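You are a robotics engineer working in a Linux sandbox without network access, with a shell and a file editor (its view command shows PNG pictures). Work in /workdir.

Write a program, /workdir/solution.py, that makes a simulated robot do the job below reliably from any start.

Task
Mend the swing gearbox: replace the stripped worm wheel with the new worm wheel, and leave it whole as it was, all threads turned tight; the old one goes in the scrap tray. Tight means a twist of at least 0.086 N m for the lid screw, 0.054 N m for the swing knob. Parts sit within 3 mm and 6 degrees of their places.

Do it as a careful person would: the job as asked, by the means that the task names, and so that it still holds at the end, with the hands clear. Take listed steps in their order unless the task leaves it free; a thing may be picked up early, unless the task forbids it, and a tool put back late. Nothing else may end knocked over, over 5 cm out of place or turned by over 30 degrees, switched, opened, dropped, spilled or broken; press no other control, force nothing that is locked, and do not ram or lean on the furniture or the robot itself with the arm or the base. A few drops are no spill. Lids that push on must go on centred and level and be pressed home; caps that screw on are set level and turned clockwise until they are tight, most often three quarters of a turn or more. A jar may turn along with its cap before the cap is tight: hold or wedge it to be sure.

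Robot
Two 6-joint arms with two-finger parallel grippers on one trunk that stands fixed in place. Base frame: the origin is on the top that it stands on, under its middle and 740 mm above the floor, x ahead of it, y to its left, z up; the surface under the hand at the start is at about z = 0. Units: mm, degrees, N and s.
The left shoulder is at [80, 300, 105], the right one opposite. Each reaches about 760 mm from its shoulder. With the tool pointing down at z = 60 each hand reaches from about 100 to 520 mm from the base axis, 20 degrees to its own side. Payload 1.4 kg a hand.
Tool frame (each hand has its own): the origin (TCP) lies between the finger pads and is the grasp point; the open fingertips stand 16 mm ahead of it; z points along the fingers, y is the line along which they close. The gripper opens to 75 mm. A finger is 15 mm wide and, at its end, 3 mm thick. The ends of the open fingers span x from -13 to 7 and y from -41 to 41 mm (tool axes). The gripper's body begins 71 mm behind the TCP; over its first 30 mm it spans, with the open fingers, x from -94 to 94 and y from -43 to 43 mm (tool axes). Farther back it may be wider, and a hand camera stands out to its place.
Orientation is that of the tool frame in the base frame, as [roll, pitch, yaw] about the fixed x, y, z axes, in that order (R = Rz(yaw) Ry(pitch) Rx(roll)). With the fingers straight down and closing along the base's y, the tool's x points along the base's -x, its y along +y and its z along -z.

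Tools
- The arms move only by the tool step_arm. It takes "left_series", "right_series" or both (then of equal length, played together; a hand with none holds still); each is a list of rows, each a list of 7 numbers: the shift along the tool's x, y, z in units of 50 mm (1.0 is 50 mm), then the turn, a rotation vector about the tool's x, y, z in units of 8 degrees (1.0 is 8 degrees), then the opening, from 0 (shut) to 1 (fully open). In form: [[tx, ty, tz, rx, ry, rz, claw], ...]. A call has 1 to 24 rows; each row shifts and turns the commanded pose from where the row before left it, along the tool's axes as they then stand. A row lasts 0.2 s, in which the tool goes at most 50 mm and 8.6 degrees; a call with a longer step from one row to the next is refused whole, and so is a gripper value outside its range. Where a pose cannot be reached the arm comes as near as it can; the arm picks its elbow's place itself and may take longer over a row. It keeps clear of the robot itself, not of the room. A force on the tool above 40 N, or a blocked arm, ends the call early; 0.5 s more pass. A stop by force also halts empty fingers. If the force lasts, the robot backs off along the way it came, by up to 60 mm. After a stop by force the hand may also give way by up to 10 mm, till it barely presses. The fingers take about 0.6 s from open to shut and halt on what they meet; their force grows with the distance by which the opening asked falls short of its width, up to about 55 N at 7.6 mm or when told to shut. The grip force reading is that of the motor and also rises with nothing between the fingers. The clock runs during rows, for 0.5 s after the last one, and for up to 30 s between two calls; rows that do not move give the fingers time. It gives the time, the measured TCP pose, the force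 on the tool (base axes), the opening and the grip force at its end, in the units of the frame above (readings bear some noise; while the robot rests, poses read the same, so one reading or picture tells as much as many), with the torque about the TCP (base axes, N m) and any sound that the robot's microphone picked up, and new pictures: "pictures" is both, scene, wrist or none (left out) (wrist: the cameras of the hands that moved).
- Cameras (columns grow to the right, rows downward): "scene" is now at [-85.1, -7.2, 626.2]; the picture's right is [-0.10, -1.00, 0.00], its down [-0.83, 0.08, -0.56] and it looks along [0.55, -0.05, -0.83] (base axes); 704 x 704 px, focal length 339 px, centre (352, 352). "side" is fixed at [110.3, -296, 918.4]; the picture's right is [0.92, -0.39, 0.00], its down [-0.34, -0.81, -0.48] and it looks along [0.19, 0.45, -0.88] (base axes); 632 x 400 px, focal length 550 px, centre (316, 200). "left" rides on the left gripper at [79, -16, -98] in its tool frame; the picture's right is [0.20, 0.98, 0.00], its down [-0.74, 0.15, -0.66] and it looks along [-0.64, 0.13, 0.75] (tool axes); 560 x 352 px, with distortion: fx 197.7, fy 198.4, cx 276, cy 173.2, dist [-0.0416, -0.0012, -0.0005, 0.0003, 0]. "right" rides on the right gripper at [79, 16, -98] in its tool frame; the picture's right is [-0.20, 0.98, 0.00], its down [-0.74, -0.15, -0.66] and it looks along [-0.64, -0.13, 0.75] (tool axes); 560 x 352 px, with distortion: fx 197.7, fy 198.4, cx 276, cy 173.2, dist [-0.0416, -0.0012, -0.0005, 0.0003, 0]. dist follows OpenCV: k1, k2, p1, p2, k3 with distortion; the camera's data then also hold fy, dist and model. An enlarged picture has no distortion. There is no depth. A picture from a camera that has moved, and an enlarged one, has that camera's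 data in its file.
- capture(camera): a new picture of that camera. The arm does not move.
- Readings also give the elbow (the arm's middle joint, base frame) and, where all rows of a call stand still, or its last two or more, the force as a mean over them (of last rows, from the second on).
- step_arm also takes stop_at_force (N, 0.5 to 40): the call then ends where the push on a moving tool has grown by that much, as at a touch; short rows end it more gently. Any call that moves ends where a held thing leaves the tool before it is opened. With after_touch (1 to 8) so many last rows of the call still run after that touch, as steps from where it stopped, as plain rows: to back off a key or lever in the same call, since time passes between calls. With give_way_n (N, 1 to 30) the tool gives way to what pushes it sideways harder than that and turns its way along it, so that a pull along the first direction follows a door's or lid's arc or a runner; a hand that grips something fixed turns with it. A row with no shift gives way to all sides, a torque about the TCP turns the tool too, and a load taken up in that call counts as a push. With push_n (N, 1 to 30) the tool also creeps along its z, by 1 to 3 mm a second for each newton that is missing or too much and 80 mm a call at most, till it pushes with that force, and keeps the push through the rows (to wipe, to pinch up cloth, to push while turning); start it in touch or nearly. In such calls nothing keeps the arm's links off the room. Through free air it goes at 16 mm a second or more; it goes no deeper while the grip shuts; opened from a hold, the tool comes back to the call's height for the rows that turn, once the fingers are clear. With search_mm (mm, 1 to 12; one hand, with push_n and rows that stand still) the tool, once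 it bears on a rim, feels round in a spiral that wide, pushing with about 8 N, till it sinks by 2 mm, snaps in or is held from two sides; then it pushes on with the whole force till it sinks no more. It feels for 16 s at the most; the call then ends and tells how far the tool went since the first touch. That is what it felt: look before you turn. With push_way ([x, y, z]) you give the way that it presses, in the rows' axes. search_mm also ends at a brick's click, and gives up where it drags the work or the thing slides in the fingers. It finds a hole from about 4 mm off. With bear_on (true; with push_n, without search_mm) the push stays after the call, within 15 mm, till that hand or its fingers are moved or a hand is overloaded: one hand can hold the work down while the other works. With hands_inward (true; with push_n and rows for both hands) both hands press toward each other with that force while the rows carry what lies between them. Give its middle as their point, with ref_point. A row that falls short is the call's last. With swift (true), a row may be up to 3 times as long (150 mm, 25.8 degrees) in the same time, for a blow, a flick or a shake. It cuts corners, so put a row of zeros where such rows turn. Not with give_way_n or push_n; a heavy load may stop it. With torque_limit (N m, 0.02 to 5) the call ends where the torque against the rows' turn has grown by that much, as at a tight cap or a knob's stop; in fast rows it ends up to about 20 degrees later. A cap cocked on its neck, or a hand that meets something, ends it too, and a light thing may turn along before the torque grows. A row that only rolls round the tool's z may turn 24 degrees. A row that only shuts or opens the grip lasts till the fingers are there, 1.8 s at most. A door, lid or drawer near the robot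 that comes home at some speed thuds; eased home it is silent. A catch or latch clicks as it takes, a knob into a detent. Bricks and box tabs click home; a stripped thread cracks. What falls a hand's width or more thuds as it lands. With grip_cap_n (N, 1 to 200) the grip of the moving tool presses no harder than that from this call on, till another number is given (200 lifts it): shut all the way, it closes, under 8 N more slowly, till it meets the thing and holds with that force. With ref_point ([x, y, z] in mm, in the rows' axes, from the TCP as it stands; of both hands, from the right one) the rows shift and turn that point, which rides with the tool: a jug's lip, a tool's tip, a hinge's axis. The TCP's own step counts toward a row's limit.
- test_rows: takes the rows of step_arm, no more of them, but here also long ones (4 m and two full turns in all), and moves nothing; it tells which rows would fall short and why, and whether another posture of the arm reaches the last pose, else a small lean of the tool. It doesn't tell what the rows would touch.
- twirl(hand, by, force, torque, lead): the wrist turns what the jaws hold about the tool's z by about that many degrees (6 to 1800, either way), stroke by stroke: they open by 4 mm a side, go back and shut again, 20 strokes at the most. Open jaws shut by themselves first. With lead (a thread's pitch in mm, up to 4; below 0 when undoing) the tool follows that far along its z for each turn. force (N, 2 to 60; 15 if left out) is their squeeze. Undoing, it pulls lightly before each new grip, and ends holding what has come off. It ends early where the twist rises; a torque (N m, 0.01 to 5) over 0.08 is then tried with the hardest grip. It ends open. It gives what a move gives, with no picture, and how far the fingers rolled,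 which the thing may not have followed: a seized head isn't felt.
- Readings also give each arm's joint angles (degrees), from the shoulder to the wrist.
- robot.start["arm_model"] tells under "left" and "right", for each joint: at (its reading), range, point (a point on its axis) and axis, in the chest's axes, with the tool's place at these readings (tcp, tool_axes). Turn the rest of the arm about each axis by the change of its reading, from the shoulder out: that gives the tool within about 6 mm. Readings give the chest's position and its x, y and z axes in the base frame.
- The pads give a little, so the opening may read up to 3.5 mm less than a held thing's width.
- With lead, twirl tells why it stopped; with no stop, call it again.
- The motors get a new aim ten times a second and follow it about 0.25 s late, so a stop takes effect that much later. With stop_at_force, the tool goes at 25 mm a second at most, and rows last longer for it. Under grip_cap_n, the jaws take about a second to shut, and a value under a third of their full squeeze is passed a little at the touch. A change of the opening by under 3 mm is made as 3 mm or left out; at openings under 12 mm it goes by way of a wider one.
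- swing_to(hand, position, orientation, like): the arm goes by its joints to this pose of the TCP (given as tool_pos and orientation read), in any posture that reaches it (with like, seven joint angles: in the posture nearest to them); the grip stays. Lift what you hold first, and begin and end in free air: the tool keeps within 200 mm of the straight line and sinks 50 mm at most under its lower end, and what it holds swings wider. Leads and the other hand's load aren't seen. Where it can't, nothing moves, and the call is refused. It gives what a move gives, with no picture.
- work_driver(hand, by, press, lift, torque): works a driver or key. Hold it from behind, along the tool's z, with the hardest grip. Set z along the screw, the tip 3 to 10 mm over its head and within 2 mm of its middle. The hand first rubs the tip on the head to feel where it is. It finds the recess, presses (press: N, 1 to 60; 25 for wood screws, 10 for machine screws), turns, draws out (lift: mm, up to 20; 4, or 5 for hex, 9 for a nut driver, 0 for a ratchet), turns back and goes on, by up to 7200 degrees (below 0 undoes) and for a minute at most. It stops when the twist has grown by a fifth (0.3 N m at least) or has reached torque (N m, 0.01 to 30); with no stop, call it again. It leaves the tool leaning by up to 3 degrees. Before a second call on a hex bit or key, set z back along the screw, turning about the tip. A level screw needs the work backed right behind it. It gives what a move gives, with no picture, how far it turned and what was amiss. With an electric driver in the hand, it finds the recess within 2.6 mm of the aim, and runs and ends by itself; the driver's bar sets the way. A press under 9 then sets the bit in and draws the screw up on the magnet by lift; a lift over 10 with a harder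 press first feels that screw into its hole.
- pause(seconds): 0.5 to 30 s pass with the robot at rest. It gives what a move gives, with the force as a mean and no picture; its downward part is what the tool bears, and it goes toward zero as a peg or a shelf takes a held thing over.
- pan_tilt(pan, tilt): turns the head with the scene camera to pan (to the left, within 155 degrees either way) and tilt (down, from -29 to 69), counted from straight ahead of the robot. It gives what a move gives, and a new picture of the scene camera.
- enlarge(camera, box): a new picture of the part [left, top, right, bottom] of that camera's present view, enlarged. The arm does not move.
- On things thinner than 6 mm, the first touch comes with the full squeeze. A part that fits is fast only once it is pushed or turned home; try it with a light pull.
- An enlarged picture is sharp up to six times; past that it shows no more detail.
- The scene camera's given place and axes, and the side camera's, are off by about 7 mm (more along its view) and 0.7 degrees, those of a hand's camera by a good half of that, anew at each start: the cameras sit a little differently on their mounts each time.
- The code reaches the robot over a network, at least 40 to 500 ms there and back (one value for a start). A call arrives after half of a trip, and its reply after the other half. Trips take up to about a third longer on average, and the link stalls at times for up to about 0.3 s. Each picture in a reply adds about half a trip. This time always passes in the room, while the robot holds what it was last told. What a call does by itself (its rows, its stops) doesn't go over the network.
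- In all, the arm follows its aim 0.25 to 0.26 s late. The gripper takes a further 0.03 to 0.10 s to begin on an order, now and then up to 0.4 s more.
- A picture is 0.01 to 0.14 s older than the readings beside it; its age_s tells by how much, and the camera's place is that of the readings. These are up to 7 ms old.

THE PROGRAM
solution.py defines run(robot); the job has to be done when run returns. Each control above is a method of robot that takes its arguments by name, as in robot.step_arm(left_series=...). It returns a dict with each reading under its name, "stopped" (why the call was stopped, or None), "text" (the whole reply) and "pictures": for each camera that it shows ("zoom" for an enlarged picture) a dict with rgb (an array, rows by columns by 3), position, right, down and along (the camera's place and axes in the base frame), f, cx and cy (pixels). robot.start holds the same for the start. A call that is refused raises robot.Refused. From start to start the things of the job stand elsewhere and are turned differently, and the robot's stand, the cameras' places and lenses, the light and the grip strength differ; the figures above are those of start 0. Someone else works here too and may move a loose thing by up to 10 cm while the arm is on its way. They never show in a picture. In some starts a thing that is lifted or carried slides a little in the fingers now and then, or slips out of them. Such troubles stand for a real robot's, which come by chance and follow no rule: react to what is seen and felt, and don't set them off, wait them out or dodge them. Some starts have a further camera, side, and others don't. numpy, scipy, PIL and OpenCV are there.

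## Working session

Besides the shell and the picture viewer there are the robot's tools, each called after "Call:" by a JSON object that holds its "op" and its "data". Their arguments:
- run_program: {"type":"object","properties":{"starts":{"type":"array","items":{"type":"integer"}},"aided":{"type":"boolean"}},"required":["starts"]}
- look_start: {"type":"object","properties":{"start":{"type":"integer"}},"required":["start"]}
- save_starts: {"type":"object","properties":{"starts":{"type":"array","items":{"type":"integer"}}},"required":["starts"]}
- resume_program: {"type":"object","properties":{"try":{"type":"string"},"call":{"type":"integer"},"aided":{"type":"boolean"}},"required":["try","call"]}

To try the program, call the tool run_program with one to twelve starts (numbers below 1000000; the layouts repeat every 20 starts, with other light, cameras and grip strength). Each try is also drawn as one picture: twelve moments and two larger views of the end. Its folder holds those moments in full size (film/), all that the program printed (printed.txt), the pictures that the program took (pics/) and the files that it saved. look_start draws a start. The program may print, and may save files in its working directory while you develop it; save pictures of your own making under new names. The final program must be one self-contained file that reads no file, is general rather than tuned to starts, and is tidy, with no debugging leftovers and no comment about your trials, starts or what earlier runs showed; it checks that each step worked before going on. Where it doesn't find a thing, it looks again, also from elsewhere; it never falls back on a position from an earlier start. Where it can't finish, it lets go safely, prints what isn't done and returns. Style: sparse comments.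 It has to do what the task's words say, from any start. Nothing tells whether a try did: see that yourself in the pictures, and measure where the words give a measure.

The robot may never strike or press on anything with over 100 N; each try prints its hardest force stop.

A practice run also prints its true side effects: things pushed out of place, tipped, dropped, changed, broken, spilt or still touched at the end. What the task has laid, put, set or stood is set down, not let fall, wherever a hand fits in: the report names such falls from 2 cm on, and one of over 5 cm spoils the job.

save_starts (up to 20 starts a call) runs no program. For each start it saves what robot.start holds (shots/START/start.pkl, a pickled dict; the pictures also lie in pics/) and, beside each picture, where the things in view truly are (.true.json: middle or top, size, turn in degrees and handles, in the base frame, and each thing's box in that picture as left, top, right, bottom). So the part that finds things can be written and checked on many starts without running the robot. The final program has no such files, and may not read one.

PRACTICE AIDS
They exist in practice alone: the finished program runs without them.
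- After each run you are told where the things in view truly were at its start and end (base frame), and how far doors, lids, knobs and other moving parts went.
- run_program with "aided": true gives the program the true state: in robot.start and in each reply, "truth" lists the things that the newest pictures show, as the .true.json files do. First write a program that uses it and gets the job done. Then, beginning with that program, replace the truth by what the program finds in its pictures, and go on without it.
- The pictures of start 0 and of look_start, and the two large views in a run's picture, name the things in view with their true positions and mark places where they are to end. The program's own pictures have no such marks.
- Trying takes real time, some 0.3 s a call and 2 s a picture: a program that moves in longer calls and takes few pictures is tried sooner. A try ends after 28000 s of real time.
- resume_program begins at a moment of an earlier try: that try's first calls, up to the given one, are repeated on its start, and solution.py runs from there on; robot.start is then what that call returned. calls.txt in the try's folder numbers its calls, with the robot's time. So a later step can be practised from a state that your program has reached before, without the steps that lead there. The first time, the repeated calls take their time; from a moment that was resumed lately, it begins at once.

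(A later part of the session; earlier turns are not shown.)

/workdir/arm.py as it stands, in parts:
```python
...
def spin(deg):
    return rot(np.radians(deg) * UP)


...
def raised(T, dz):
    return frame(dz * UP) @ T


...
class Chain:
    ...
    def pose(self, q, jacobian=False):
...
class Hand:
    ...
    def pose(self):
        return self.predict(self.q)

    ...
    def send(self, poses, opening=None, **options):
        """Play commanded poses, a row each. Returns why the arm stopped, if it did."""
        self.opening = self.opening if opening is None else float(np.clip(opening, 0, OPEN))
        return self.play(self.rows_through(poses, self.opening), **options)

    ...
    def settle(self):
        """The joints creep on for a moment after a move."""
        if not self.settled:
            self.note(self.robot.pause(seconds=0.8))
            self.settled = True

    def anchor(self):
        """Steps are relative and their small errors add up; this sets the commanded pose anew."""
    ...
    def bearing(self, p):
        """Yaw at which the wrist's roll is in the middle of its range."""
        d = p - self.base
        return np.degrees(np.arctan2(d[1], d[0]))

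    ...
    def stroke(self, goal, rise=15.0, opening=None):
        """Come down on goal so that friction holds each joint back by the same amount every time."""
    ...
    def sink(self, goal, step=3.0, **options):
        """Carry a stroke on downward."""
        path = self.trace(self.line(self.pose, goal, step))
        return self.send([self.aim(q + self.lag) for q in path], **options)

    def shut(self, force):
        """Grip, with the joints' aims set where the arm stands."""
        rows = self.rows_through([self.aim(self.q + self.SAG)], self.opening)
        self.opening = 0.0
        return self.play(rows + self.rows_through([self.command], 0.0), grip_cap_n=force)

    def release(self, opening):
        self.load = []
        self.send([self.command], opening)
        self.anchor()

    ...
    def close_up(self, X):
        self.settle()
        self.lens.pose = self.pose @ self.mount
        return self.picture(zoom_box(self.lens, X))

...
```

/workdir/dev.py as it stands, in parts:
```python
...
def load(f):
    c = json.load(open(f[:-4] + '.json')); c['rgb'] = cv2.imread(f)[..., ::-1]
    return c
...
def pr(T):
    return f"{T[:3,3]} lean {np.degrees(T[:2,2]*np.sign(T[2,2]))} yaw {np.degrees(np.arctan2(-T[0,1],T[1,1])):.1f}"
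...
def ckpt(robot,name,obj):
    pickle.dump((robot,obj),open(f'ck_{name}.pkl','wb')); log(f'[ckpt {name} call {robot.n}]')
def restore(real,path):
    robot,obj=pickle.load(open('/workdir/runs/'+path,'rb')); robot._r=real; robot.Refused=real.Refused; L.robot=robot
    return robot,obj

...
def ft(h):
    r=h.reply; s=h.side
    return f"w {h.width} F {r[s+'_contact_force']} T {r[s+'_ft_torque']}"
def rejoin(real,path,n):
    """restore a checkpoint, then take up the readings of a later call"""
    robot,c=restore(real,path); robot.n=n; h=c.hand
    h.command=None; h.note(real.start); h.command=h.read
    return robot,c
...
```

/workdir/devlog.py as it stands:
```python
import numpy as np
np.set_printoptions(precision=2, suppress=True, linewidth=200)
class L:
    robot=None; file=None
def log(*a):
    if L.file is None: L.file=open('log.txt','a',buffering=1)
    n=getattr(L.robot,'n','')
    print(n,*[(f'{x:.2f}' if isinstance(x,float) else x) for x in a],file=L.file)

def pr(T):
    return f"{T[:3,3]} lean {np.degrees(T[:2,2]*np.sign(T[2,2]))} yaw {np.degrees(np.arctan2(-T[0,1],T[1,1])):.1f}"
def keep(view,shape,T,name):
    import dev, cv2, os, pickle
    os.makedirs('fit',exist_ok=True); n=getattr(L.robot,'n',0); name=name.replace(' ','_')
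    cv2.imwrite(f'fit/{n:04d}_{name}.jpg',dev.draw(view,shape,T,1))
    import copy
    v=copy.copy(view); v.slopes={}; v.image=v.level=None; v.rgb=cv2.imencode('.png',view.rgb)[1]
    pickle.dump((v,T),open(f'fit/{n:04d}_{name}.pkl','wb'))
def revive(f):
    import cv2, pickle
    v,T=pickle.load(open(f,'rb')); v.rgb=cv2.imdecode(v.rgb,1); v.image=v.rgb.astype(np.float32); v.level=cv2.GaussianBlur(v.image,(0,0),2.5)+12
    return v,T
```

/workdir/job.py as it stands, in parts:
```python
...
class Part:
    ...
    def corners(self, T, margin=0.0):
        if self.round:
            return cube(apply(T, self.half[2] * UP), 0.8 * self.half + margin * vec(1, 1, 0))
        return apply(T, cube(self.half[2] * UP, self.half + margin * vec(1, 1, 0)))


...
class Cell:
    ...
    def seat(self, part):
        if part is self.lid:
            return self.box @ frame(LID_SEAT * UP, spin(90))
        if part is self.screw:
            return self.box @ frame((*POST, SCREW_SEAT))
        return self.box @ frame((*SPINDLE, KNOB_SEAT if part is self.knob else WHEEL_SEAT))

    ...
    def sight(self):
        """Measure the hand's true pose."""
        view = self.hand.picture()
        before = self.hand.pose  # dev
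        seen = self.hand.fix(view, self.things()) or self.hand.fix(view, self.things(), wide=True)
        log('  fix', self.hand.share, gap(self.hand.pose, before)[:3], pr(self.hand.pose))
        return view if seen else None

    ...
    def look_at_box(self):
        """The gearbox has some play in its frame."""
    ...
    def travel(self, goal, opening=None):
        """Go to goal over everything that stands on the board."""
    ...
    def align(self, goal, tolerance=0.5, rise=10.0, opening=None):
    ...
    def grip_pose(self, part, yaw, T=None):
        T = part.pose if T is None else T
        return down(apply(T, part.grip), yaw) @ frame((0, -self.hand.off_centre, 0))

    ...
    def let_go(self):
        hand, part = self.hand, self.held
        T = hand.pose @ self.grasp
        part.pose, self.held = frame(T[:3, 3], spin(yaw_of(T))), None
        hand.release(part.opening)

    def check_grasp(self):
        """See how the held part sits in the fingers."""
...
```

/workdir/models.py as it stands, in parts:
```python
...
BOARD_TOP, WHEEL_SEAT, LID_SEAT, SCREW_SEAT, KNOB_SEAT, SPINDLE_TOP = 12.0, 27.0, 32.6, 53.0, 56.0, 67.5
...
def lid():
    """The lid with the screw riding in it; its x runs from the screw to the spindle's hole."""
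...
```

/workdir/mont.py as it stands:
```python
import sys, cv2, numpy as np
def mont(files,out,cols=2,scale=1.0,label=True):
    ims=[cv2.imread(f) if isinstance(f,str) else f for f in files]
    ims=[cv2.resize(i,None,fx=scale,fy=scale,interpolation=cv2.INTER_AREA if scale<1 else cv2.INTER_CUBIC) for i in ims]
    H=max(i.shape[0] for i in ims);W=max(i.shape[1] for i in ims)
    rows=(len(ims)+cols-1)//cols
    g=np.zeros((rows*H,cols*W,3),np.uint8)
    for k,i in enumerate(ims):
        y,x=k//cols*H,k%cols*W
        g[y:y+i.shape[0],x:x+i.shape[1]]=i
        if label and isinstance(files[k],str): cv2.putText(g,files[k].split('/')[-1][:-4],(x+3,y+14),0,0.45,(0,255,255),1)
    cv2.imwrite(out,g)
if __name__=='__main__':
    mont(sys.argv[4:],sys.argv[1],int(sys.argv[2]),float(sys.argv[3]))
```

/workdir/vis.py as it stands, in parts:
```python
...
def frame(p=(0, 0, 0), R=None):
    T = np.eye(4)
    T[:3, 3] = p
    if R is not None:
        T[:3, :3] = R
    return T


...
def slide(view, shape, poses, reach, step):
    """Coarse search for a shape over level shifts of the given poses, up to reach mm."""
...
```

```bash
cd /workdir && cat runs/037_start7/log.txt | cut -c1-220; python3 mont.py pics/m.png 3 0.8 runs/037_start7/fit/*.jpg
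```

```text
681   fix 0.93 [ 0.14  0.08 -0.01] [  0.01 -37.82 105.24] lean [-0.08  0.09] yaw 45.7
682   boxpose 0.48 [ 0.97 -0.53 32.49] lean [0.1  0.12] yaw 91.1
683   fix 0.93 [ 0.04 -0.   -0.01] [  0.05 -37.82 105.24] lean [-0.06  0.08] yaw 45.7
684 screw 0.39 [  4.15 -32.22  56.41] nominal 0.20 [  1.89 -38.58  56.46]
686 TRUTH arbox lid [ 0. -1. 48.] y-90 t6; lid screw [ -1. -37.  67.] y-43 t6; x housing [ 0.  6. 44.] y-90 t6;
686 [ckpt tipped call 686]
693   fix 0.96 [ 1.13  0.13 -0.41] [  2.99 -37.17  75.96] lean [-0.17  0.26] yaw 0.3
693 miss [-1.33 -0.54  0.44]
694 w 23.1 F [0.8, 1.2, 0.1] T [-0.08, 0.05, 0.03]
696 TRUTH lid screw [  0. -35.  67.] y-43 t6;
701   fix 0.97 [-0.51  0.2   0.37] [  2.58 -37.19  98.24] lean [-0.42 -0.37] yaw 0.5
702 screw 0.50 [  5.89 -34.4   56.33] nominal 0.19 [  1.54 -38.11  56.38]
704 TRUTH arbox lid [-1.  2. 48.] y-90 t6; lid screw [  0. -35.  67.] y-43 t6; x housing [-1.  8. 44.] y-90 t6;
711   fix 0.91 [ 0.16 -1.05  0.1 ] [  0.7  -37.93  79.07] lean [-0.04  0.23] yaw 90.6
711 miss [ 0.09 -0.67 -2.67]
712 w 15.8 F [-0.3, -1.5, -0.2] T [0.0, 0.06, 0.01]
714 TRUTH lid screw [  1. -38.  58.] y-43 t1;
719   fix 0.94 [-0.25  0.15  0.1 ] [  0.91 -36.86  97.31] lean [-0.08 -0.22] yaw 90.5
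720 screw 0.48 [  0.28 -38.    56.3 ] nominal 0.31 [  1.11 -38.49  56.46]
722 TRUTH arbox lid [ 1.  1. 43.] y-90 t0; lid screw [  0. -38.  58.] y-43 t0; x housing [ 0.  7. 40.] y-90 t0;
729   fix 0.96 [ 0.9   0.76 -0.13] [  3.24 -37.13  75.62] lean [-0.19 -0.54] yaw 0.6
729 miss [-1.58 -0.58  0.78]
730 w 15.8 F [-0.7, -0.8, 0.1] T [0.01, -0.01, 0.03]
732 TRUTH lid screw [  0. -38.  58.] y-43 t0;
737   fix 0.96 [-0.27 -0.23  0.15] [  0.89 -38.68  99.46] lean [-0.25 -0.34] yaw 0.2
738 screw 0.52 [ -0.15 -37.41  56.5 ] nominal 0.20 [  1.33 -38.38  56.44]
740 TRUTH arbox lid [ 1.  1. 43.] y-90 t0; lid screw [  0. -38.  58.] y-43 t0; x housing [ 0.  7. 40.] y-90 t0;
747   fix 0.91 [-0.32 -0.46  0.12] [  0.49 -39.42  76.02] lean [-0.02 -0.08] yaw 90.8
747 miss [0.3  0.82 0.38]
748 w 15.9 F [1.5, 0.2, 0.2] T [-0.03, 0.0, 0.0]
750 TRUTH lid screw [  1. -38.  58.] y-43 t0;
755   fix 0.94 [-0.4   0.06  0.13] [  0.68 -38.65  97.62] lean [-0.1  -0.28] yaw 90.5
756 screw 0.47 [  0.18 -37.86  56.24] nominal 0.27 [  1.14 -38.37  56.5 ]
758 TRUTH arbox lid [ 1.  1. 43.] y-90 t0; lid screw [  0. -38.  58.] y-43 t0; x housing [ 0.  7. 40.] y-90 t0;
758 [ckpt squeezed call 758]
```

View /workdir/pics/m.png

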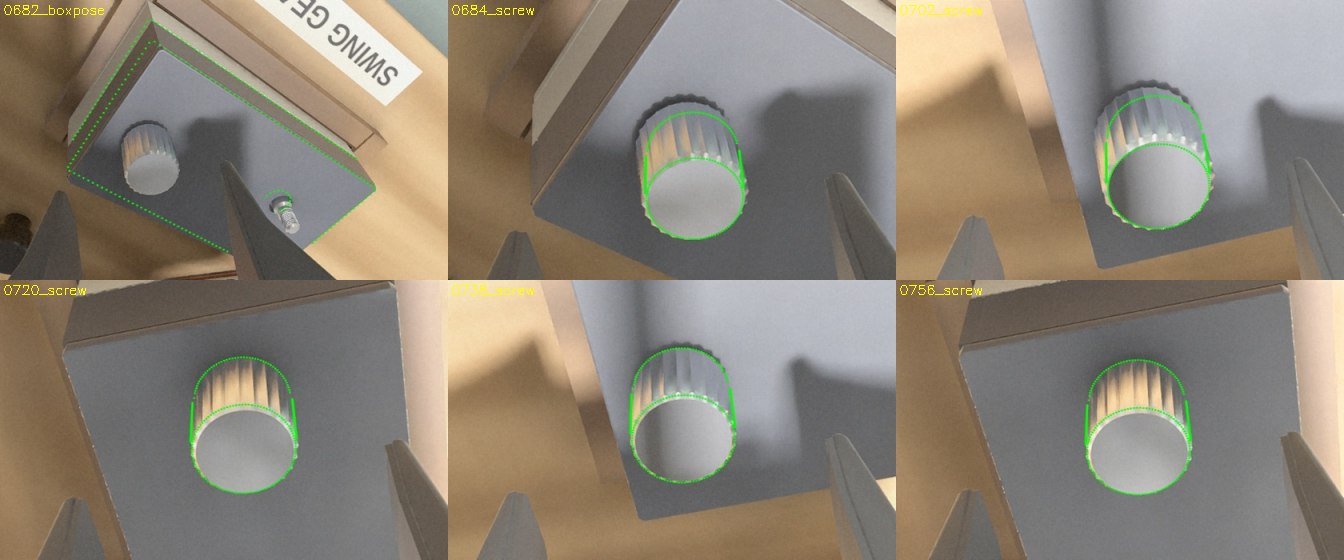

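```bash
cd /workdir && sed -n '668,690p' runs/037_start7/calls.txt; echo; sed -n '668,682p' runs/036_start7/calls.txt; ls runs/037_start7/film runs/037_start7/pics | head -40
```

```text
668 941.9 s step_arm
669 943.4 s pause
670 944.7 s step_arm
671 946.2 s pause
672 947.8 s step_arm
673 949.2 s pause
674 949.4 s capture
675 950.6 s step_arm
676 951.6 s swing_to
677 952.7 s step_arm
678 954.8 s step_arm
679 955.7 s swing_to
680 957.2 s pause
681 957.5 s capture
682 957.9 s enlarge
683 958.2 s capture
684 958.5 s enlarge
685 958.9 s capture
686 959.2 s capture
687 961.4 s step_arm
688 963.6 s step_arm
689 965.1 s pause
690 966.0 s step_arm

668 941.9 s step_arm
669 943.4 s pause
670 944.7 s step_arm
671 946.2 s pause
672 947.8 s step_arm
673 949.2 s pause
674 949.4 s capture
675 949.8 s capture
676 950.1 s capture
677 951.9 s step_arm
678 953.4 s pause
679 953.6 s capture
680 954.0 s capture
681 954.3 s capture
682 957.9 s step_arm
runs/037_start7/film:
00_756s.png
01_797s.png
02_886s.png
03_934s.png
04_959s.png
05_976s.png
06_998s.png
07_1003s.png
08_1019s.png
09_1025s.png
10_1046s.png
11_1047s.png

runs/037_start7/pics:
732_right.json
732_right.png
739_right.json
739_right.png
740_zoom.json
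740_zoom.png
741_right.json
741_right.png
742_zoom.json
742_zoom.png
743_scene.json
743_scene.png
744_right.json
744_right.png
751_right.json
751_right.png
753_scene.json
753_scene.png
754_right.json
754_right.png
759_right.json
759_right.png
760_zoom.json
760_zoom.png
761_scene.json
```

View /workdir/runs/037_start7/film.png

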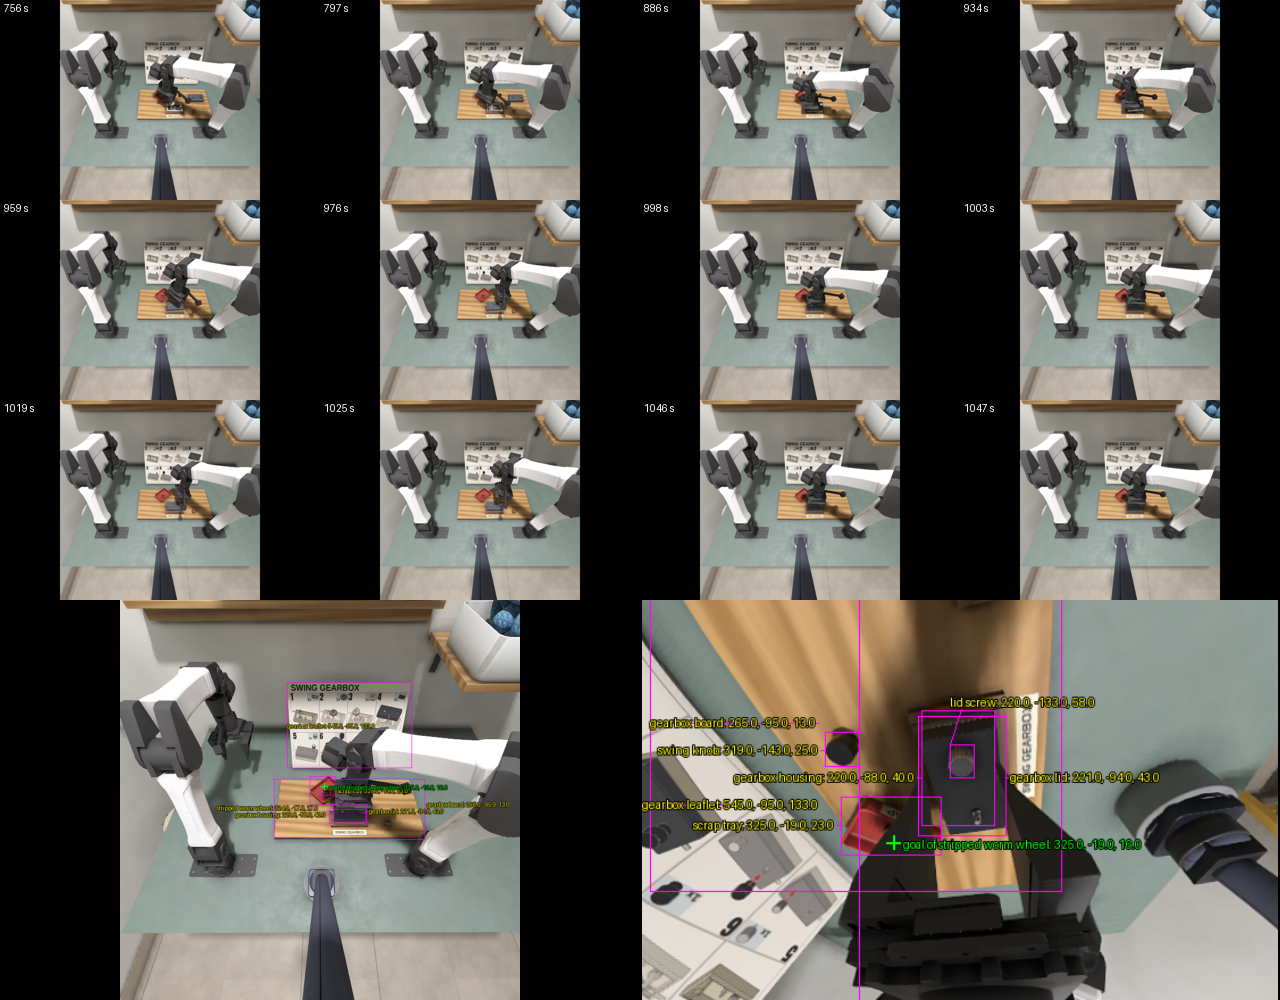

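```bash
cd /workdir && cat > solution.py <<'EOF'
import sys
sys.path.insert(0,'/workdir')
from job import *
from dev import *
def run(real):
    robot,c=rejoin(real,'036_start7/ck_lid_over.pkl',674); h=c.hand
    def tr(s):
        T={t['name']:t for t in robot.capture(camera='right')['truth']}
        log(s,pr(h.pose),ft(h),*[f"{n[-9:]} {np.array(t['centre'])-[220,-95,0]} y{t['yaw']:.0f} t{t['tilt']};" for n,t in T.items() if 'lid' in n or 'hous' in n])
    tr('start')
    h.load=[]; c.held=None; h.send([h.command],c.lid.opening); tr('open'); h.anchor(); tr('anchor')
    c.lid.pose,c.lid.seated=c.seat(c.lid),True; k=c.screw; k.pose=raised(c.seat(k),3.4)
    b=h.bearing(k.pose[:3,3])
    h.go(raised(h.pose,96.5-h.pose[2,3])); tr('rise')
    h.go(raised(c.grip_pose(k,b),28),opening=45); tr('move')
EOF
```

```text
(no output)
```

Call:
{"op": "resume_program", "data": {"try": "036_start7", "call": 674, "aided": true}}

```text
start 7: the program ran to its end; ended at 956 s after 9 calls; force stops 0; side effects: none; picture: runs/038_start7/film.png
truly, at the start (base frame, mm): new worm wheel middle [192.0, 71.0, 23.0], turned -81.0 degrees; gearbox lid middle [220.0, -95.0, 43.0], turned -90.0 degrees; lid screw middle [220.0, -133.0, 55.0], turned -90.0 degrees; swing knob middle [217.0, -71.0, 69.0], turned -90.0 degrees; scrap top [325.0, -19.0, 16.0], turned -46.0 degrees; gearbox leaflet middle [545.0, -95.0, 133.0], turned -90.0 degrees; gearbox board middle [265.0, -95.0, 13.0], turned -90.0 degrees; gearbox housing middle [220.0, -88.0, 40.0], turned -90.0 degrees; scrap tray middle [325.0, -19.0, 23.0], turned -46.0 degrees
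truly, at the end (base frame, mm): gearbox lid middle [220.0, -96.0, 48.0], turned -90.0 degrees; lid screw middle [219.0, -132.0, 67.0], turned -43.0 degrees; swing knob middle [319.0, -143.0, 25.0], turned -30.0 degrees; stripped worm wheel middle [324.0, -17.0, 27.0], turned -96.0 degrees; scrap top [325.0, -19.0, 16.0], turned -46.0 degrees; gearbox housing middle [220.0, -89.0, 44.0], turned -90.0 degrees; gearbox board middle [265.0, -95.0, 13.0], turned -90.0 degrees; scrap tray middle [325.0, -19.0, 23.0], turned -46.0 degrees; gearbox leaflet middle [545.0, -95.0, 133.0], turned -90.0 degrees
```

```bash
cd /workdir && cat runs/038_start7/log.txt | cut -c1-320
```

```text
675 start [-1.37 -6.22 57.17] lean [-0.23  2.25] yaw 90.3 w 55.5 F [1.7, 4.1, 8.6] T [-0.11, 0.03, -0.05] arbox lid [ 0. -1. 48.] y-90 t6; lid screw [ -1. -37.  67.] y-43 t6; x housing [-1.  6. 44.] y-90 t6;
677 open [-2.69 -8.06 50.11] lean [0.17 2.82] yaw 90.3 w 73.6 F [-0.8, -0.2, 2.4] T [-0.05, 0.01, -0.08] arbox lid [ 0. -1. 48.] y-90 t6; lid screw [ -1. -37.  67.] y-43 t6; x housing [ 0.  6. 44.] y-90 t6;
679 anchor [-3.11 -8.05 50.2 ] lean [0.17 2.82] yaw 90.3 w 73.6 F [-0.4, -0.9, -0.5] T [-0.02, 0.01, 0.06] arbox lid [ 0. -1. 48.] y-90 t6; lid screw [ -1. -37.  67.] y-43 t6; x housing [ 0.  6. 44.] y-90 t6;
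681 rise [ 0.73 -2.91 96.75] lean [-0.67  1.58] yaw 90.4 w 73.6 F [0.3, 0.5, -2.2] T [0.08, -0.02, -0.07] arbox lid [ 0. -1. 48.] y-90 t6; lid screw [ -1. -37.  67.] y-43 t6; x housing [ 0.  6. 44.] y-90 t6;
683 move [  0.47 -38.87 104.61] lean [-0.04  0.42] yaw 46.7 w 44.5 F [4.5, 4.7, 1.9] T [-0.04, -0.06, 0.08] arbox lid [ 0. -1. 48.] y-90 t6; lid screw [ -1. -37.  67.] y-43 t6; x housing [ 0.  6. 44.] y-90 t6;
```

```bash
cd /workdir && cat > solution.py <<'EOF'
import sys
sys.path.insert(0,'/workdir')
from job import *
from dev import *
def run(real):
    robot,c=restore(real,'036_start7/ck_lid_over.pkl'); h=c.hand
    def tr(s):
        T={t['name']:t for t in robot.capture(camera='right')['truth']}
        log(s,ft(h),*[f"{n[-9:]} {np.array(t['centre'])-[220,-95,0]} y{t['yaw']:.0f} t{t['tilt']};" for n,t in T.items() if 'lid' in n or 'hous' in n])
        return T['lid screw']['tilt']
    def goal(z): return raised(c.seat(c.lid),z-LID_SEAT)@inv(c.grasp)
    c.sight(); c.check_grasp(); c.align(goal(55),1.0)
    for off in ((0,-2,0),(1,-1.5,1),(0,2,0),(-2,0,-1)):
        G=frame((*off[:2],0),spin(off[2]))
        c.align(G@goal(45),0.8,6)
        h.sink(G@goal(38.5),2); h.settle(); log(pr(h.pose@c.grasp),c.box[:3,3])
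        if tr('at 38.5')>3: break
        h.go(goal(50),step=2); tr('up')
    h.sink(G@goal(30),2); h.settle(); tr('down')
    c.let_go(); c.lid.pose,c.lid.seated=c.seat(c.lid),True; k=c.screw; k.pose=raised(c.seat(k),3.4)
    b=h.bearing(k.pose[:3,3])
    def see():
        c.sight(); v=h.close_up(k.corners(k.pose,10)); 
        T=slide(v,k.shape,[k.pose],9,0.5)[0]; T,sh,_=fit(v,k.shape,T,(1.5,1.5,0.3,.3,.3,.1)); keep(v,k.shape,T,'screw')
        log('screw',sh,T[:3,3],c.seat(k)[:3,3]); tr('see')
    c.travel(raised(c.grip_pose(k,b),28),45); h.anchor(); c.sight(); c.look_at_box(); see()
    ckpt(robot,'tipped',c)
    for yaw in (b-45,b+45,b-45):
        g=c.grip_pose(k,yaw); h.go(raised(g,15)); h.stroke(g,10); h.stroke(g,6); log('miss',gap(g,h.pose)[:3]); h.shut(8); tr('shut'); h.release(45); h.go(raised(g,20)); see()
    ckpt(robot,'squeezed',c)
EOF
```

```text
(no output)
```

Call:
{"op": "resume_program", "data": {"try": "036_start7", "call": 578, "aided": true}}

```text
start 7: the program ran to its end; ended at 954 s after 93 calls; force stops 0; side effects: none; picture: runs/039_start7/film.png
truly, at the start (base frame, mm): new worm wheel middle [192.0, 71.0, 23.0], turned -81.0 degrees; gearbox lid middle [220.0, -95.0, 43.0], turned -90.0 degrees; lid screw middle [220.0, -133.0, 55.0], turned -90.0 degrees; swing knob middle [217.0, -71.0, 69.0], turned -90.0 degrees; scrap top [325.0, -19.0, 16.0], turned -46.0 degrees; gearbox leaflet middle [545.0, -95.0, 133.0], turned -90.0 degrees; gearbox board middle [265.0, -95.0, 13.0], turned -90.0 degrees; gearbox housing middle [220.0, -88.0, 40.0], turned -90.0 degrees; scrap tray middle [325.0, -19.0, 23.0], turned -46.0 degrees
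truly, at the end (base frame, mm): gearbox lid middle [220.0, -96.0, 43.0], turned -90.0 degrees; lid screw middle [-20.0, -89.0, 9.0], turned 174.0 degrees; swing knob middle [319.0, -143.0, 25.0], turned -30.0 degrees; stripped worm wheel middle [324.0, -17.0, 27.0], turned -96.0 degrees; scrap top [325.0, -19.0, 16.0], turned -46.0 degrees; gearbox housing middle [220.0, -88.0, 40.0], turned -90.0 degrees; gearbox board middle [265.0, -95.0, 13.0], turned -90.0 degrees; scrap tray middle [325.0, -19.0, 23.0], turned -46.0 degrees; gearbox leaflet middle [545.0, -95.0, 133.0], turned -90.0 degrees
```

```bash
cd /workdir && cat runs/039_start7/log.txt | grep -v "  fix" | cut -c1-280; python3 mont.py pics/m.png 3 0.8 runs/039_start7/fit/*.jpg
```

```text
580   grasp lid 0.78 [ 0.74 -0.05 -0.26] [0.02 1.44 0.09] [-5.91 -0.93 19.87] free 0.78 [-5.82 -0.92 19.78] [-0.01  1.51  0.1 ]
583   align [ 0.74 -1.73 -0.01] [-0.18  0.15 -0.11]
587   align [ 0.03 -1.71  1.15] [0.01 0.03 0.09]
591   align [-1.61 -0.31  1.35] [ 0.2  -0.01 -0.03]
595   align [-0.49  0.27 -1.05] [-0.24 -0.15 -0.19]
598   align [ 2.17  1.37 -4.51] [ 0.18 -0.03  0.  ]
601   align [-0.08  0.07  2.9 ] [-0.14 -0.04  0.1 ]
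605   align [-0.02  0.66  1.91] [-0.12  0.16  0.2 ]
609   align [-0.75 -0.15  1.03] [-0.04 -0.   -0.02]
611 [-0.25 -1.8  39.84] lean [0.11 0.1 ] yaw 90.0 [-0.37  0.32  0.  ]
612 at 38.5 w 55.5 F [-0.6, 0.7, 1.8] T [-0.07, 0.0, -0.03] arbox lid [ 0. -1. 51.] y-90 t1; lid screw [  0. -39.  64.] y-49 t5; x housing [ 0.  7. 40.] y-90 t0;
615 down w 55.5 F [-0.2, -0.6, 4.7] T [0.2, -0.07, -0.05] arbox lid [ 0. -1. 43.] y-90 t0; lid screw [ -2. -33.  61.] y-45 t38; x housing [ 0.  7. 40.] y-90 t0;
623   boxpose 0.87 [ 0.24 -0.88 32.35] lean [0.17 0.09] yaw 89.8
625 screw 0.22 [ -7.84 -36.02  56.35] [  0.02 -38.93  53.  ]
626 see w 44.5 F [0.3, 0.7, 0.7] T [0.01, -0.02, -0.07] arbox lid [ 0. -1. 43.] y-90 t0; lid screw [ -2. -32.  61.] y-44 t40; x housing [ 0.  7. 40.] y-90 t0;
626 [ckpt tipped call 626]
632 miss [ 0.14  0.71 -0.71]
634 shut w 0.4 F [-0.6, -0.1, -1.4] T [0.03, -0.02, -0.01] arbox lid [ 0. -1. 43.] y-90 t0; lid screw [-173.   -1.    9.] y-6 t90; x housing [ 0.  7. 40.] y-90 t0;
640 screw 0.28 [  5.95 -41.51  56.41] [  0.02 -38.93  53.  ]
641 see w 45.0 F [0.5, -1.4, -3.1] T [0.09, -0.01, -0.05] arbox lid [ 0. -1. 43.] y-90 t0; lid screw [-240.    6.    9.] y174 t90; x housing [ 0.  7. 40.] y-90 t0;
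647 miss [-1.09  1.6  -0.56]
649 shut w 0.0 F [-0.6, -0.4, -1.2] T [0.01, -0.02, 0.02] arbox lid [ 0. -1. 43.] y-90 t0; lid screw [-240.    6.    9.] y174 t90; x housing [ 0.  7. 40.] y-90 t0;
655 screw 0.24 [  3.94 -47.48  56.43] [  0.02 -38.93  53.  ]
656 see w 44.7 F [-0.7, -0.5, -2.6] T [-0.02, -0.09, -0.05] arbox lid [ 0. -1. 43.] y-90 t0; lid screw [-240.    6.    9.] y174 t90; x housing [ 0.  7. 40.] y-90 t0;
662 miss [0.   0.03 0.99]
664 shut w 0.0 F [-0.7, -0.3, 0.0] T [0.0, 0.0, 0.02] arbox lid [ 0. -1. 43.] y-90 t0; lid screw [-240.    6.    9.] y174 t90; x housing [ 0.  7. 40.] y-90 t0;
670 screw 0.24 [ -8.68 -41.75  56.38] [  0.02 -38.93  53.  ]
671 see w 44.7 F [0.1, -0.1, -2.0] T [0.04, -0.03, -0.03] arbox lid [ 0. -1. 43.] y-90 t0; lid screw [-240.    6.    9.] y174 t90; x housing [ 0.  7. 40.] y-90 t0;
671 [ckpt squeezed call 671]
```

View /workdir/pics/m.png

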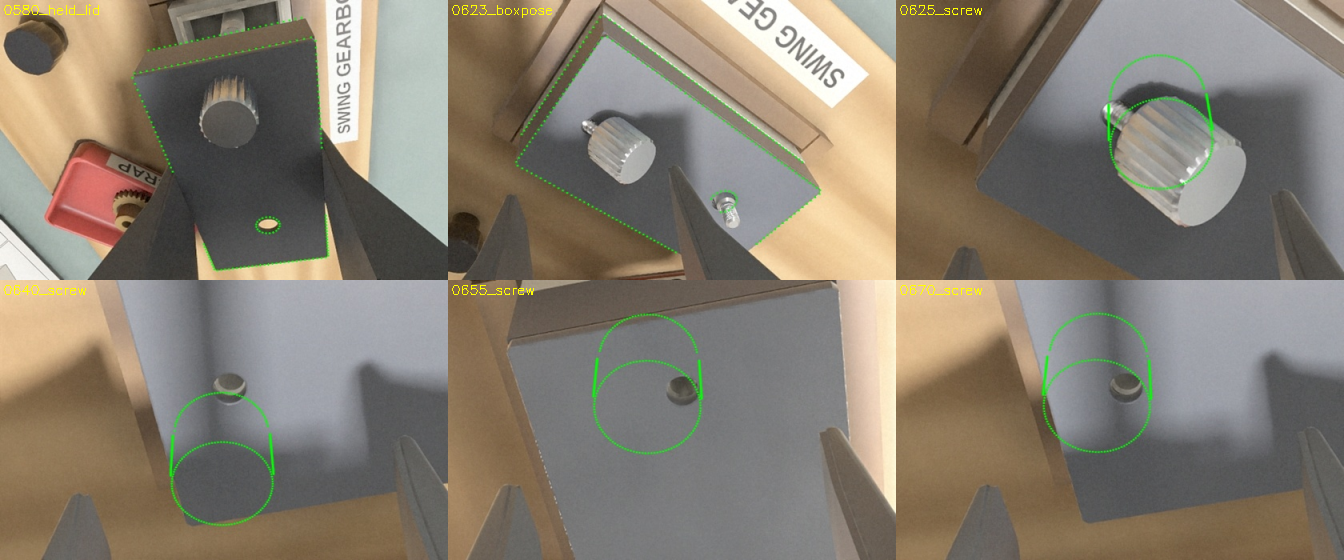

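```bash
cd /workdir && for r in 022 023; do echo "== $r"; tail -32 runs/${r}_start7/solution.py | cut -c1-250; cat runs/${r}_start7/printed.txt | cut -c1-200 | tail -40; done
```

```text
== 022
import sys
sys.path.insert(0,'/workdir')
from ex import *
def st(H):
    t=[t for t in H.robot.capture(camera=H.side)['truth'] if 'screw' in t['name']][0]
    return (int(t['yaw']),int(t['centre'][2]),t['tilt'])
def turn(H,xy,by,dz=0,step=7,T=None,**k):
    T=H.pose if T is None else T; n=int(np.ceil(abs(by)/step)); C=frame((*xy,0))
    return H.follow([C@frame((0,0,dz*t),spin(by*t))@inv(C)@T for t in np.arange(1,n+1)/n],**k)
def run(real):
    robot,(H,z)=restore(real,'015_start7/ck_stuck.pkl')
    H.way=np.zeros(6); H.motors=H.q
    S=bench(); h='right'; H.fix(S)
    P=(-0.7,-37.3)
    H.send([H.command],36); a=H.pose; H.anchor(); print('anchor',gap(H.pose,a)[:3],H.reply['time'],H.width)
    H.lag=H.SAG+H.SLACK*[-1,1,1,-1,-1,-1]
    H.stroke(down((*P,74),100)); print(pr(H.pose)); H.jaws(0,25); print(pr(H.pose),st(H))
    for a in (10,20,30,60):
        turn(H,P,-a,-1,T=down((*P,74),100)); s1=st(H); turn(H,P,a+15,0,T=down((*P,74),100-a)); s2=st(H);print(a,s1,s2,ft(H),pr(H.pose))
        turn(H,P,-15,T=down((*P,74),115))
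    ckpt(robot,'pre',H)
    z=74
    for k in range(12):
        H.jaws(36); H.anchor(); H.go(down((*P,z),145)); H.jaws(0,25); s1=st(H)
        y0=H.split(H.pose)[3]; p0=H.pose[:3,3]
        stop=turn(H,P,-180,-0.4,torque_limit=0.12); z-=0.3
        print(k,s1,st(H),round(H.split(H.pose)[3]-y0),p0,H.pose[:3,3],ft(H)[:7],ft(H)[-100:].split('T')[-1])
        ckpt(robot,f't{k}',H)
anchor [ 0.51 -0.22  0.01] 687.6 35.8
[ -0.3  -36.97  74.43] lean [0.17 0.  ] yaw 100.1
[ -0.71 -36.58  74.64] lean [ 0.08 -0.02] yaw 100.2 (170, 58, 0)
10 (161, 58, 0) (-175, 58, 1) w 15.6 F [4.6, 2.6, 1.1] T [0.0, -0.07, 0.01]   [  0.63 -37.09  74.37] lean [-0.59 -0.22] yaw 113.7
20 (151, 58, 0) (-175, 59, 1) w 15.5 F [3.6, 3.9, 1.2] T [0.01, -0.09, -0.07]   [  0.47 -37.25  75.15] lean [-0.66  0.11] yaw 113.6
30 (141, 58, 0) (-174, 58, 1) w 15.5 F [3.0, 3.5, 0.9] T [-0.02, -0.08, -0.08]   [  0.52 -37.6   74.38] lean [-0.73 -0.17] yaw 113.8
60 (112, 58, 0) (-174, 58, 0) w 15.5 F [4.1, 4.2, 1.4] T [0.0, -0.1, -0.07]   [  0.82 -37.2   74.58] lean [-0.66 -0.11] yaw 114.2
[ckpt pre call 379]
0 (172, 58, 0) (-7, 58, 0) -179 [ -0.11 -36.95  74.95] [ -0.18 -39.27  74.35] w 15.8   [0.04, -0.12, 0.1]  
[ckpt t0 call 389]
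1 (-7, 57, 0) (173, 57, 0) -179 [  1.07 -37.43  74.7 ] [ -0.36 -39.38  74.27] w 15.8   [0.05, -0.14, 0.08]  
[ckpt t1 call 400]
2 (174, 57, 0) (-6, 57, 0) -178 [  1.92 -38.69  75.12] [ -1.84 -38.36  74.68] w 15.8   [0.08, -0.05, 0.08]  
[ckpt t2 call 411]
3 (-6, 57, 0) (175, 57, 0) -178 [  1.11 -37.69  75.31] [ -1.32 -38.48  74.82] w 15.8   [0.08, -0.1, 0.08]  
[ckpt t3 call 422]
4 (175, 56, 0) (-4, 57, 0) -179 [  1.08 -37.86  74.53] [ -0.61 -38.8   74.36] w 15.8   [0.14, -0.04, 0.1]  
[ckpt t4 call 433]
5 (-4, 56, 0) (177, 56, 0) -179 [  1.42 -37.81  74.32] [ -1.4  -38.81  73.95] w 15.8   [0.05, -0.01, 0.1]  
[ckpt t5 call 444]
6 (177, 56, 0) (-1, 55, 0) -179 [  1.3  -38.16  73.85] [ -2.16 -38.51  73.42] w 15.7   [0.1, -0.08, 0.09]  
[ckpt t6 call 455]
7 (-2, 55, 0) (-179, 55, 0) -178 [  0.46 -37.5   73.32] [ -0.45 -39.35  72.71] w 15.7   [0.05, -0.06, 0.13]  
[ckpt t7 call 466]
8 (-179, 55, 0) (164, 55, 0) -178 [ -0.04 -36.88  73.44] [ -1.28 -38.73  72.88] w 15.6   [0.08, 0.03, 0.23]  
[ckpt t8 call 477]
9 (164, 55, 0) (163, 55, 0) -178 [ -0.44 -36.77  73.22] [ -1.3  -38.67  72.4 ] w 15.5   [0.04, -0.01, 0.21]  
[ckpt t9 call 488]
10 (163, 55, 0) (163, 55, 0) -34 [  2.24 -38.    73.13] [  1.14 -38.13  73.21] w 15.8   row 7 (right hand): the torque grew by the amount asked; the commanded pose is now the measured one
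[ckpt t10 call 498]
11 (163, 55, 0) (161, 55, 0) -178 [ -0.14 -37.71  71.53] [ -1.01 -39.3   70.8 ] w 15.5   [0.07, -0.05, 0.21]  
[ckpt t11 call 508]
== 023
import sys
sys.path.insert(0,'/workdir')
from ex import *
def run(real):
    robot,H=restore(real,'022_start7/ck_t11.pkl')
    P=(0,-38); z=71.5; h='right'
    for f in (15,25,32,40,50,200):
        H.jaws(36); H.anchor(); H.go(down((*P,z),100)); H.jaws(0,f); s1=st(H)
        turn(H,P,-30,0,step=3); t1=H.reply[h+'_ft_torque'][2]; e1=extra(H.reply)
        turn(H,P,-40,0,step=3)
        print(f,H.reply[h+'_finger_force'],s1,st(H),t1,ft(H),e1 if 'sound' in e1 or 'crack' in e1 else '')
    H.jaws(36); H.anchor(); H.go(down((*P,z),100)); turn(H,P,-30,0,step=3); print('free',ft(H))
    H.go(down((*P,110),70))
15 13.8 (161, 55, 0) (160, 55, 0) 0.16 w 15.8 F [3.9, 4.7, 1.0] T [-0.05, 0.0, 0.11]   
25 23.1 (160, 55, 0) (160, 55, 0) 0.19 w 15.6 F [1.0, 2.1, 1.0] T [0.09, 0.04, 0.12]   
32 34.4 (160, 55, 0) (157, 55, 0) 0.29 w 15.6 F [2.4, 3.5, 1.3] T [0.01, -0.06, 0.16]   
40 35.8 (157, 55, 0) (156, 55, 0) 0.27 w 15.6 F [2.8, 3.3, 0.4] T [0.04, -0.03, 0.19]   
50 48.0 (156, 55, 0) (149, 55, 0) 0.45 w 15.5 F [2.9, 1.7, 1.5] T [0.09, 0.02, 0.31]   
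200 57.2 (149, 55, 0) (142, 55, 0) 0.35 w 15.2 F [2.4, 3.9, 1.3] T [-0.07, -0.15, 0.48]   
free w 36.2 F [-4.0, -3.3, -1.3] T [-0.04, 0.03, 0.06]  
```

```bash
cd /workdir && python3 - <<'EOF'
import json,glob,numpy as np
for k in range(20):
    T={t['name']:t for t in json.load(open(glob.glob(f'shots/{k}/pics/*scene.true.json')[0]))['things']}
    G=np.array(T['gearbox board']['centre'])-[45,0,13]
    def d(p): return '%3.0f/%3.0f'%tuple(np.hypot(p[0]-60,p[1]-s) for s in (300,-300))
    w=T['new worm wheel']; t=T['scrap tray']
    print(k,G[:2],'spindle',d(G+[-3,24,0]),'wheel',(w['centre']-G)[:2],w['tilt'],d(w['centre']),'tray',(t['centre']-G)[:2],d(t['centre']), 'side' if glob.glob(f'shots/{k}/pics/*side.png') else '')
EOF
```

```text
0 [270.   5.] spindle 341/389 wheel [-72. -16.] 0 340/320 tray [103.  63.] 390/483 side
1 [270. -95.] spindle 425/309 wheel [ 33. 233.] 0 292/501 tray [103.  61.] 458/411 side
2 [270. -95.] spindle 425/309 wheel [ 15. 211.] 0 291/473 tray [103.  18.] 490/384 side
3 [220. -45.] spindle 357/320 wheel [ 31. 131.] 0 287/431 tray [105. 170.] 318/501 side
4 [ 270. -145.] spindle 469/274 wheel [ -8. 105.] 0 395/329 tray [105. 170.] 418/453 side
5 [270.   5.] spindle 341/389 wheel [-84.  66.] 42 261/392 tray [105. 170.] 339/570 side
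6 [220. -45.] spindle 357/320 wheel [-54. 138.] 0 233/407 tray [105. 170.] 318/501 side
7 [220. -95.] spindle 403/278 wheel [-28. 166.] 0 264/394 tray [105.  76.] 415/386 side
8 [220. -45.] spindle 357/320 wheel [ 71. -60.] 0 466/302 tray [101. 119.] 345/456 side
9 [ 270. -145.] spindle 469/274 wheel [-47. 112.] 0 371/313 tray [101. 146.] 431/433 side
10 [220. -45.] spindle 357/320 wheel [ 84. -55.] 0 469/315 tray [105. 170.] 318/501 side
11 [270. -45.] spindle 382/347 wheel [-70.  48.] 0 328/334 tray [105. 170.] 360/529 side
12 [220. -95.] spindle 403/278 wheel [-18. 183.] 0 255/413 tray [ 96. 151.] 354/438 side
13 [270. -95.] spindle 425/309 wheel [-41. 226.] 0 239/463 tray [105. 170.] 387/490 side
14 [220. -45.] spindle 357/320 wheel [  63. -105.] 0 502/269 tray [105. 170.] 318/501 side
15 [270. -95.] spindle 425/309 wheel [-33. 198.] 0 265/440 tray [103.  12.] 495/381 side
16 [220. -45.] spindle 357/320 wheel [83. 34.] 0 395/378 tray [105. 170.] 318/501 side
17 [220. -45.] spindle 357/320 wheel [  32. -104.] 0 488/244 tray [102. 152.] 325/484 side
18 [270.   5.] spindle 341/389 wheel [-56. 154.] 0 209/484 tray [105.  54.] 397/478 side
19 [270. -95.] spindle 425/309 wheel [-60. 105.] 0 326/344 tray [102. 134.] 407/461 side
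```

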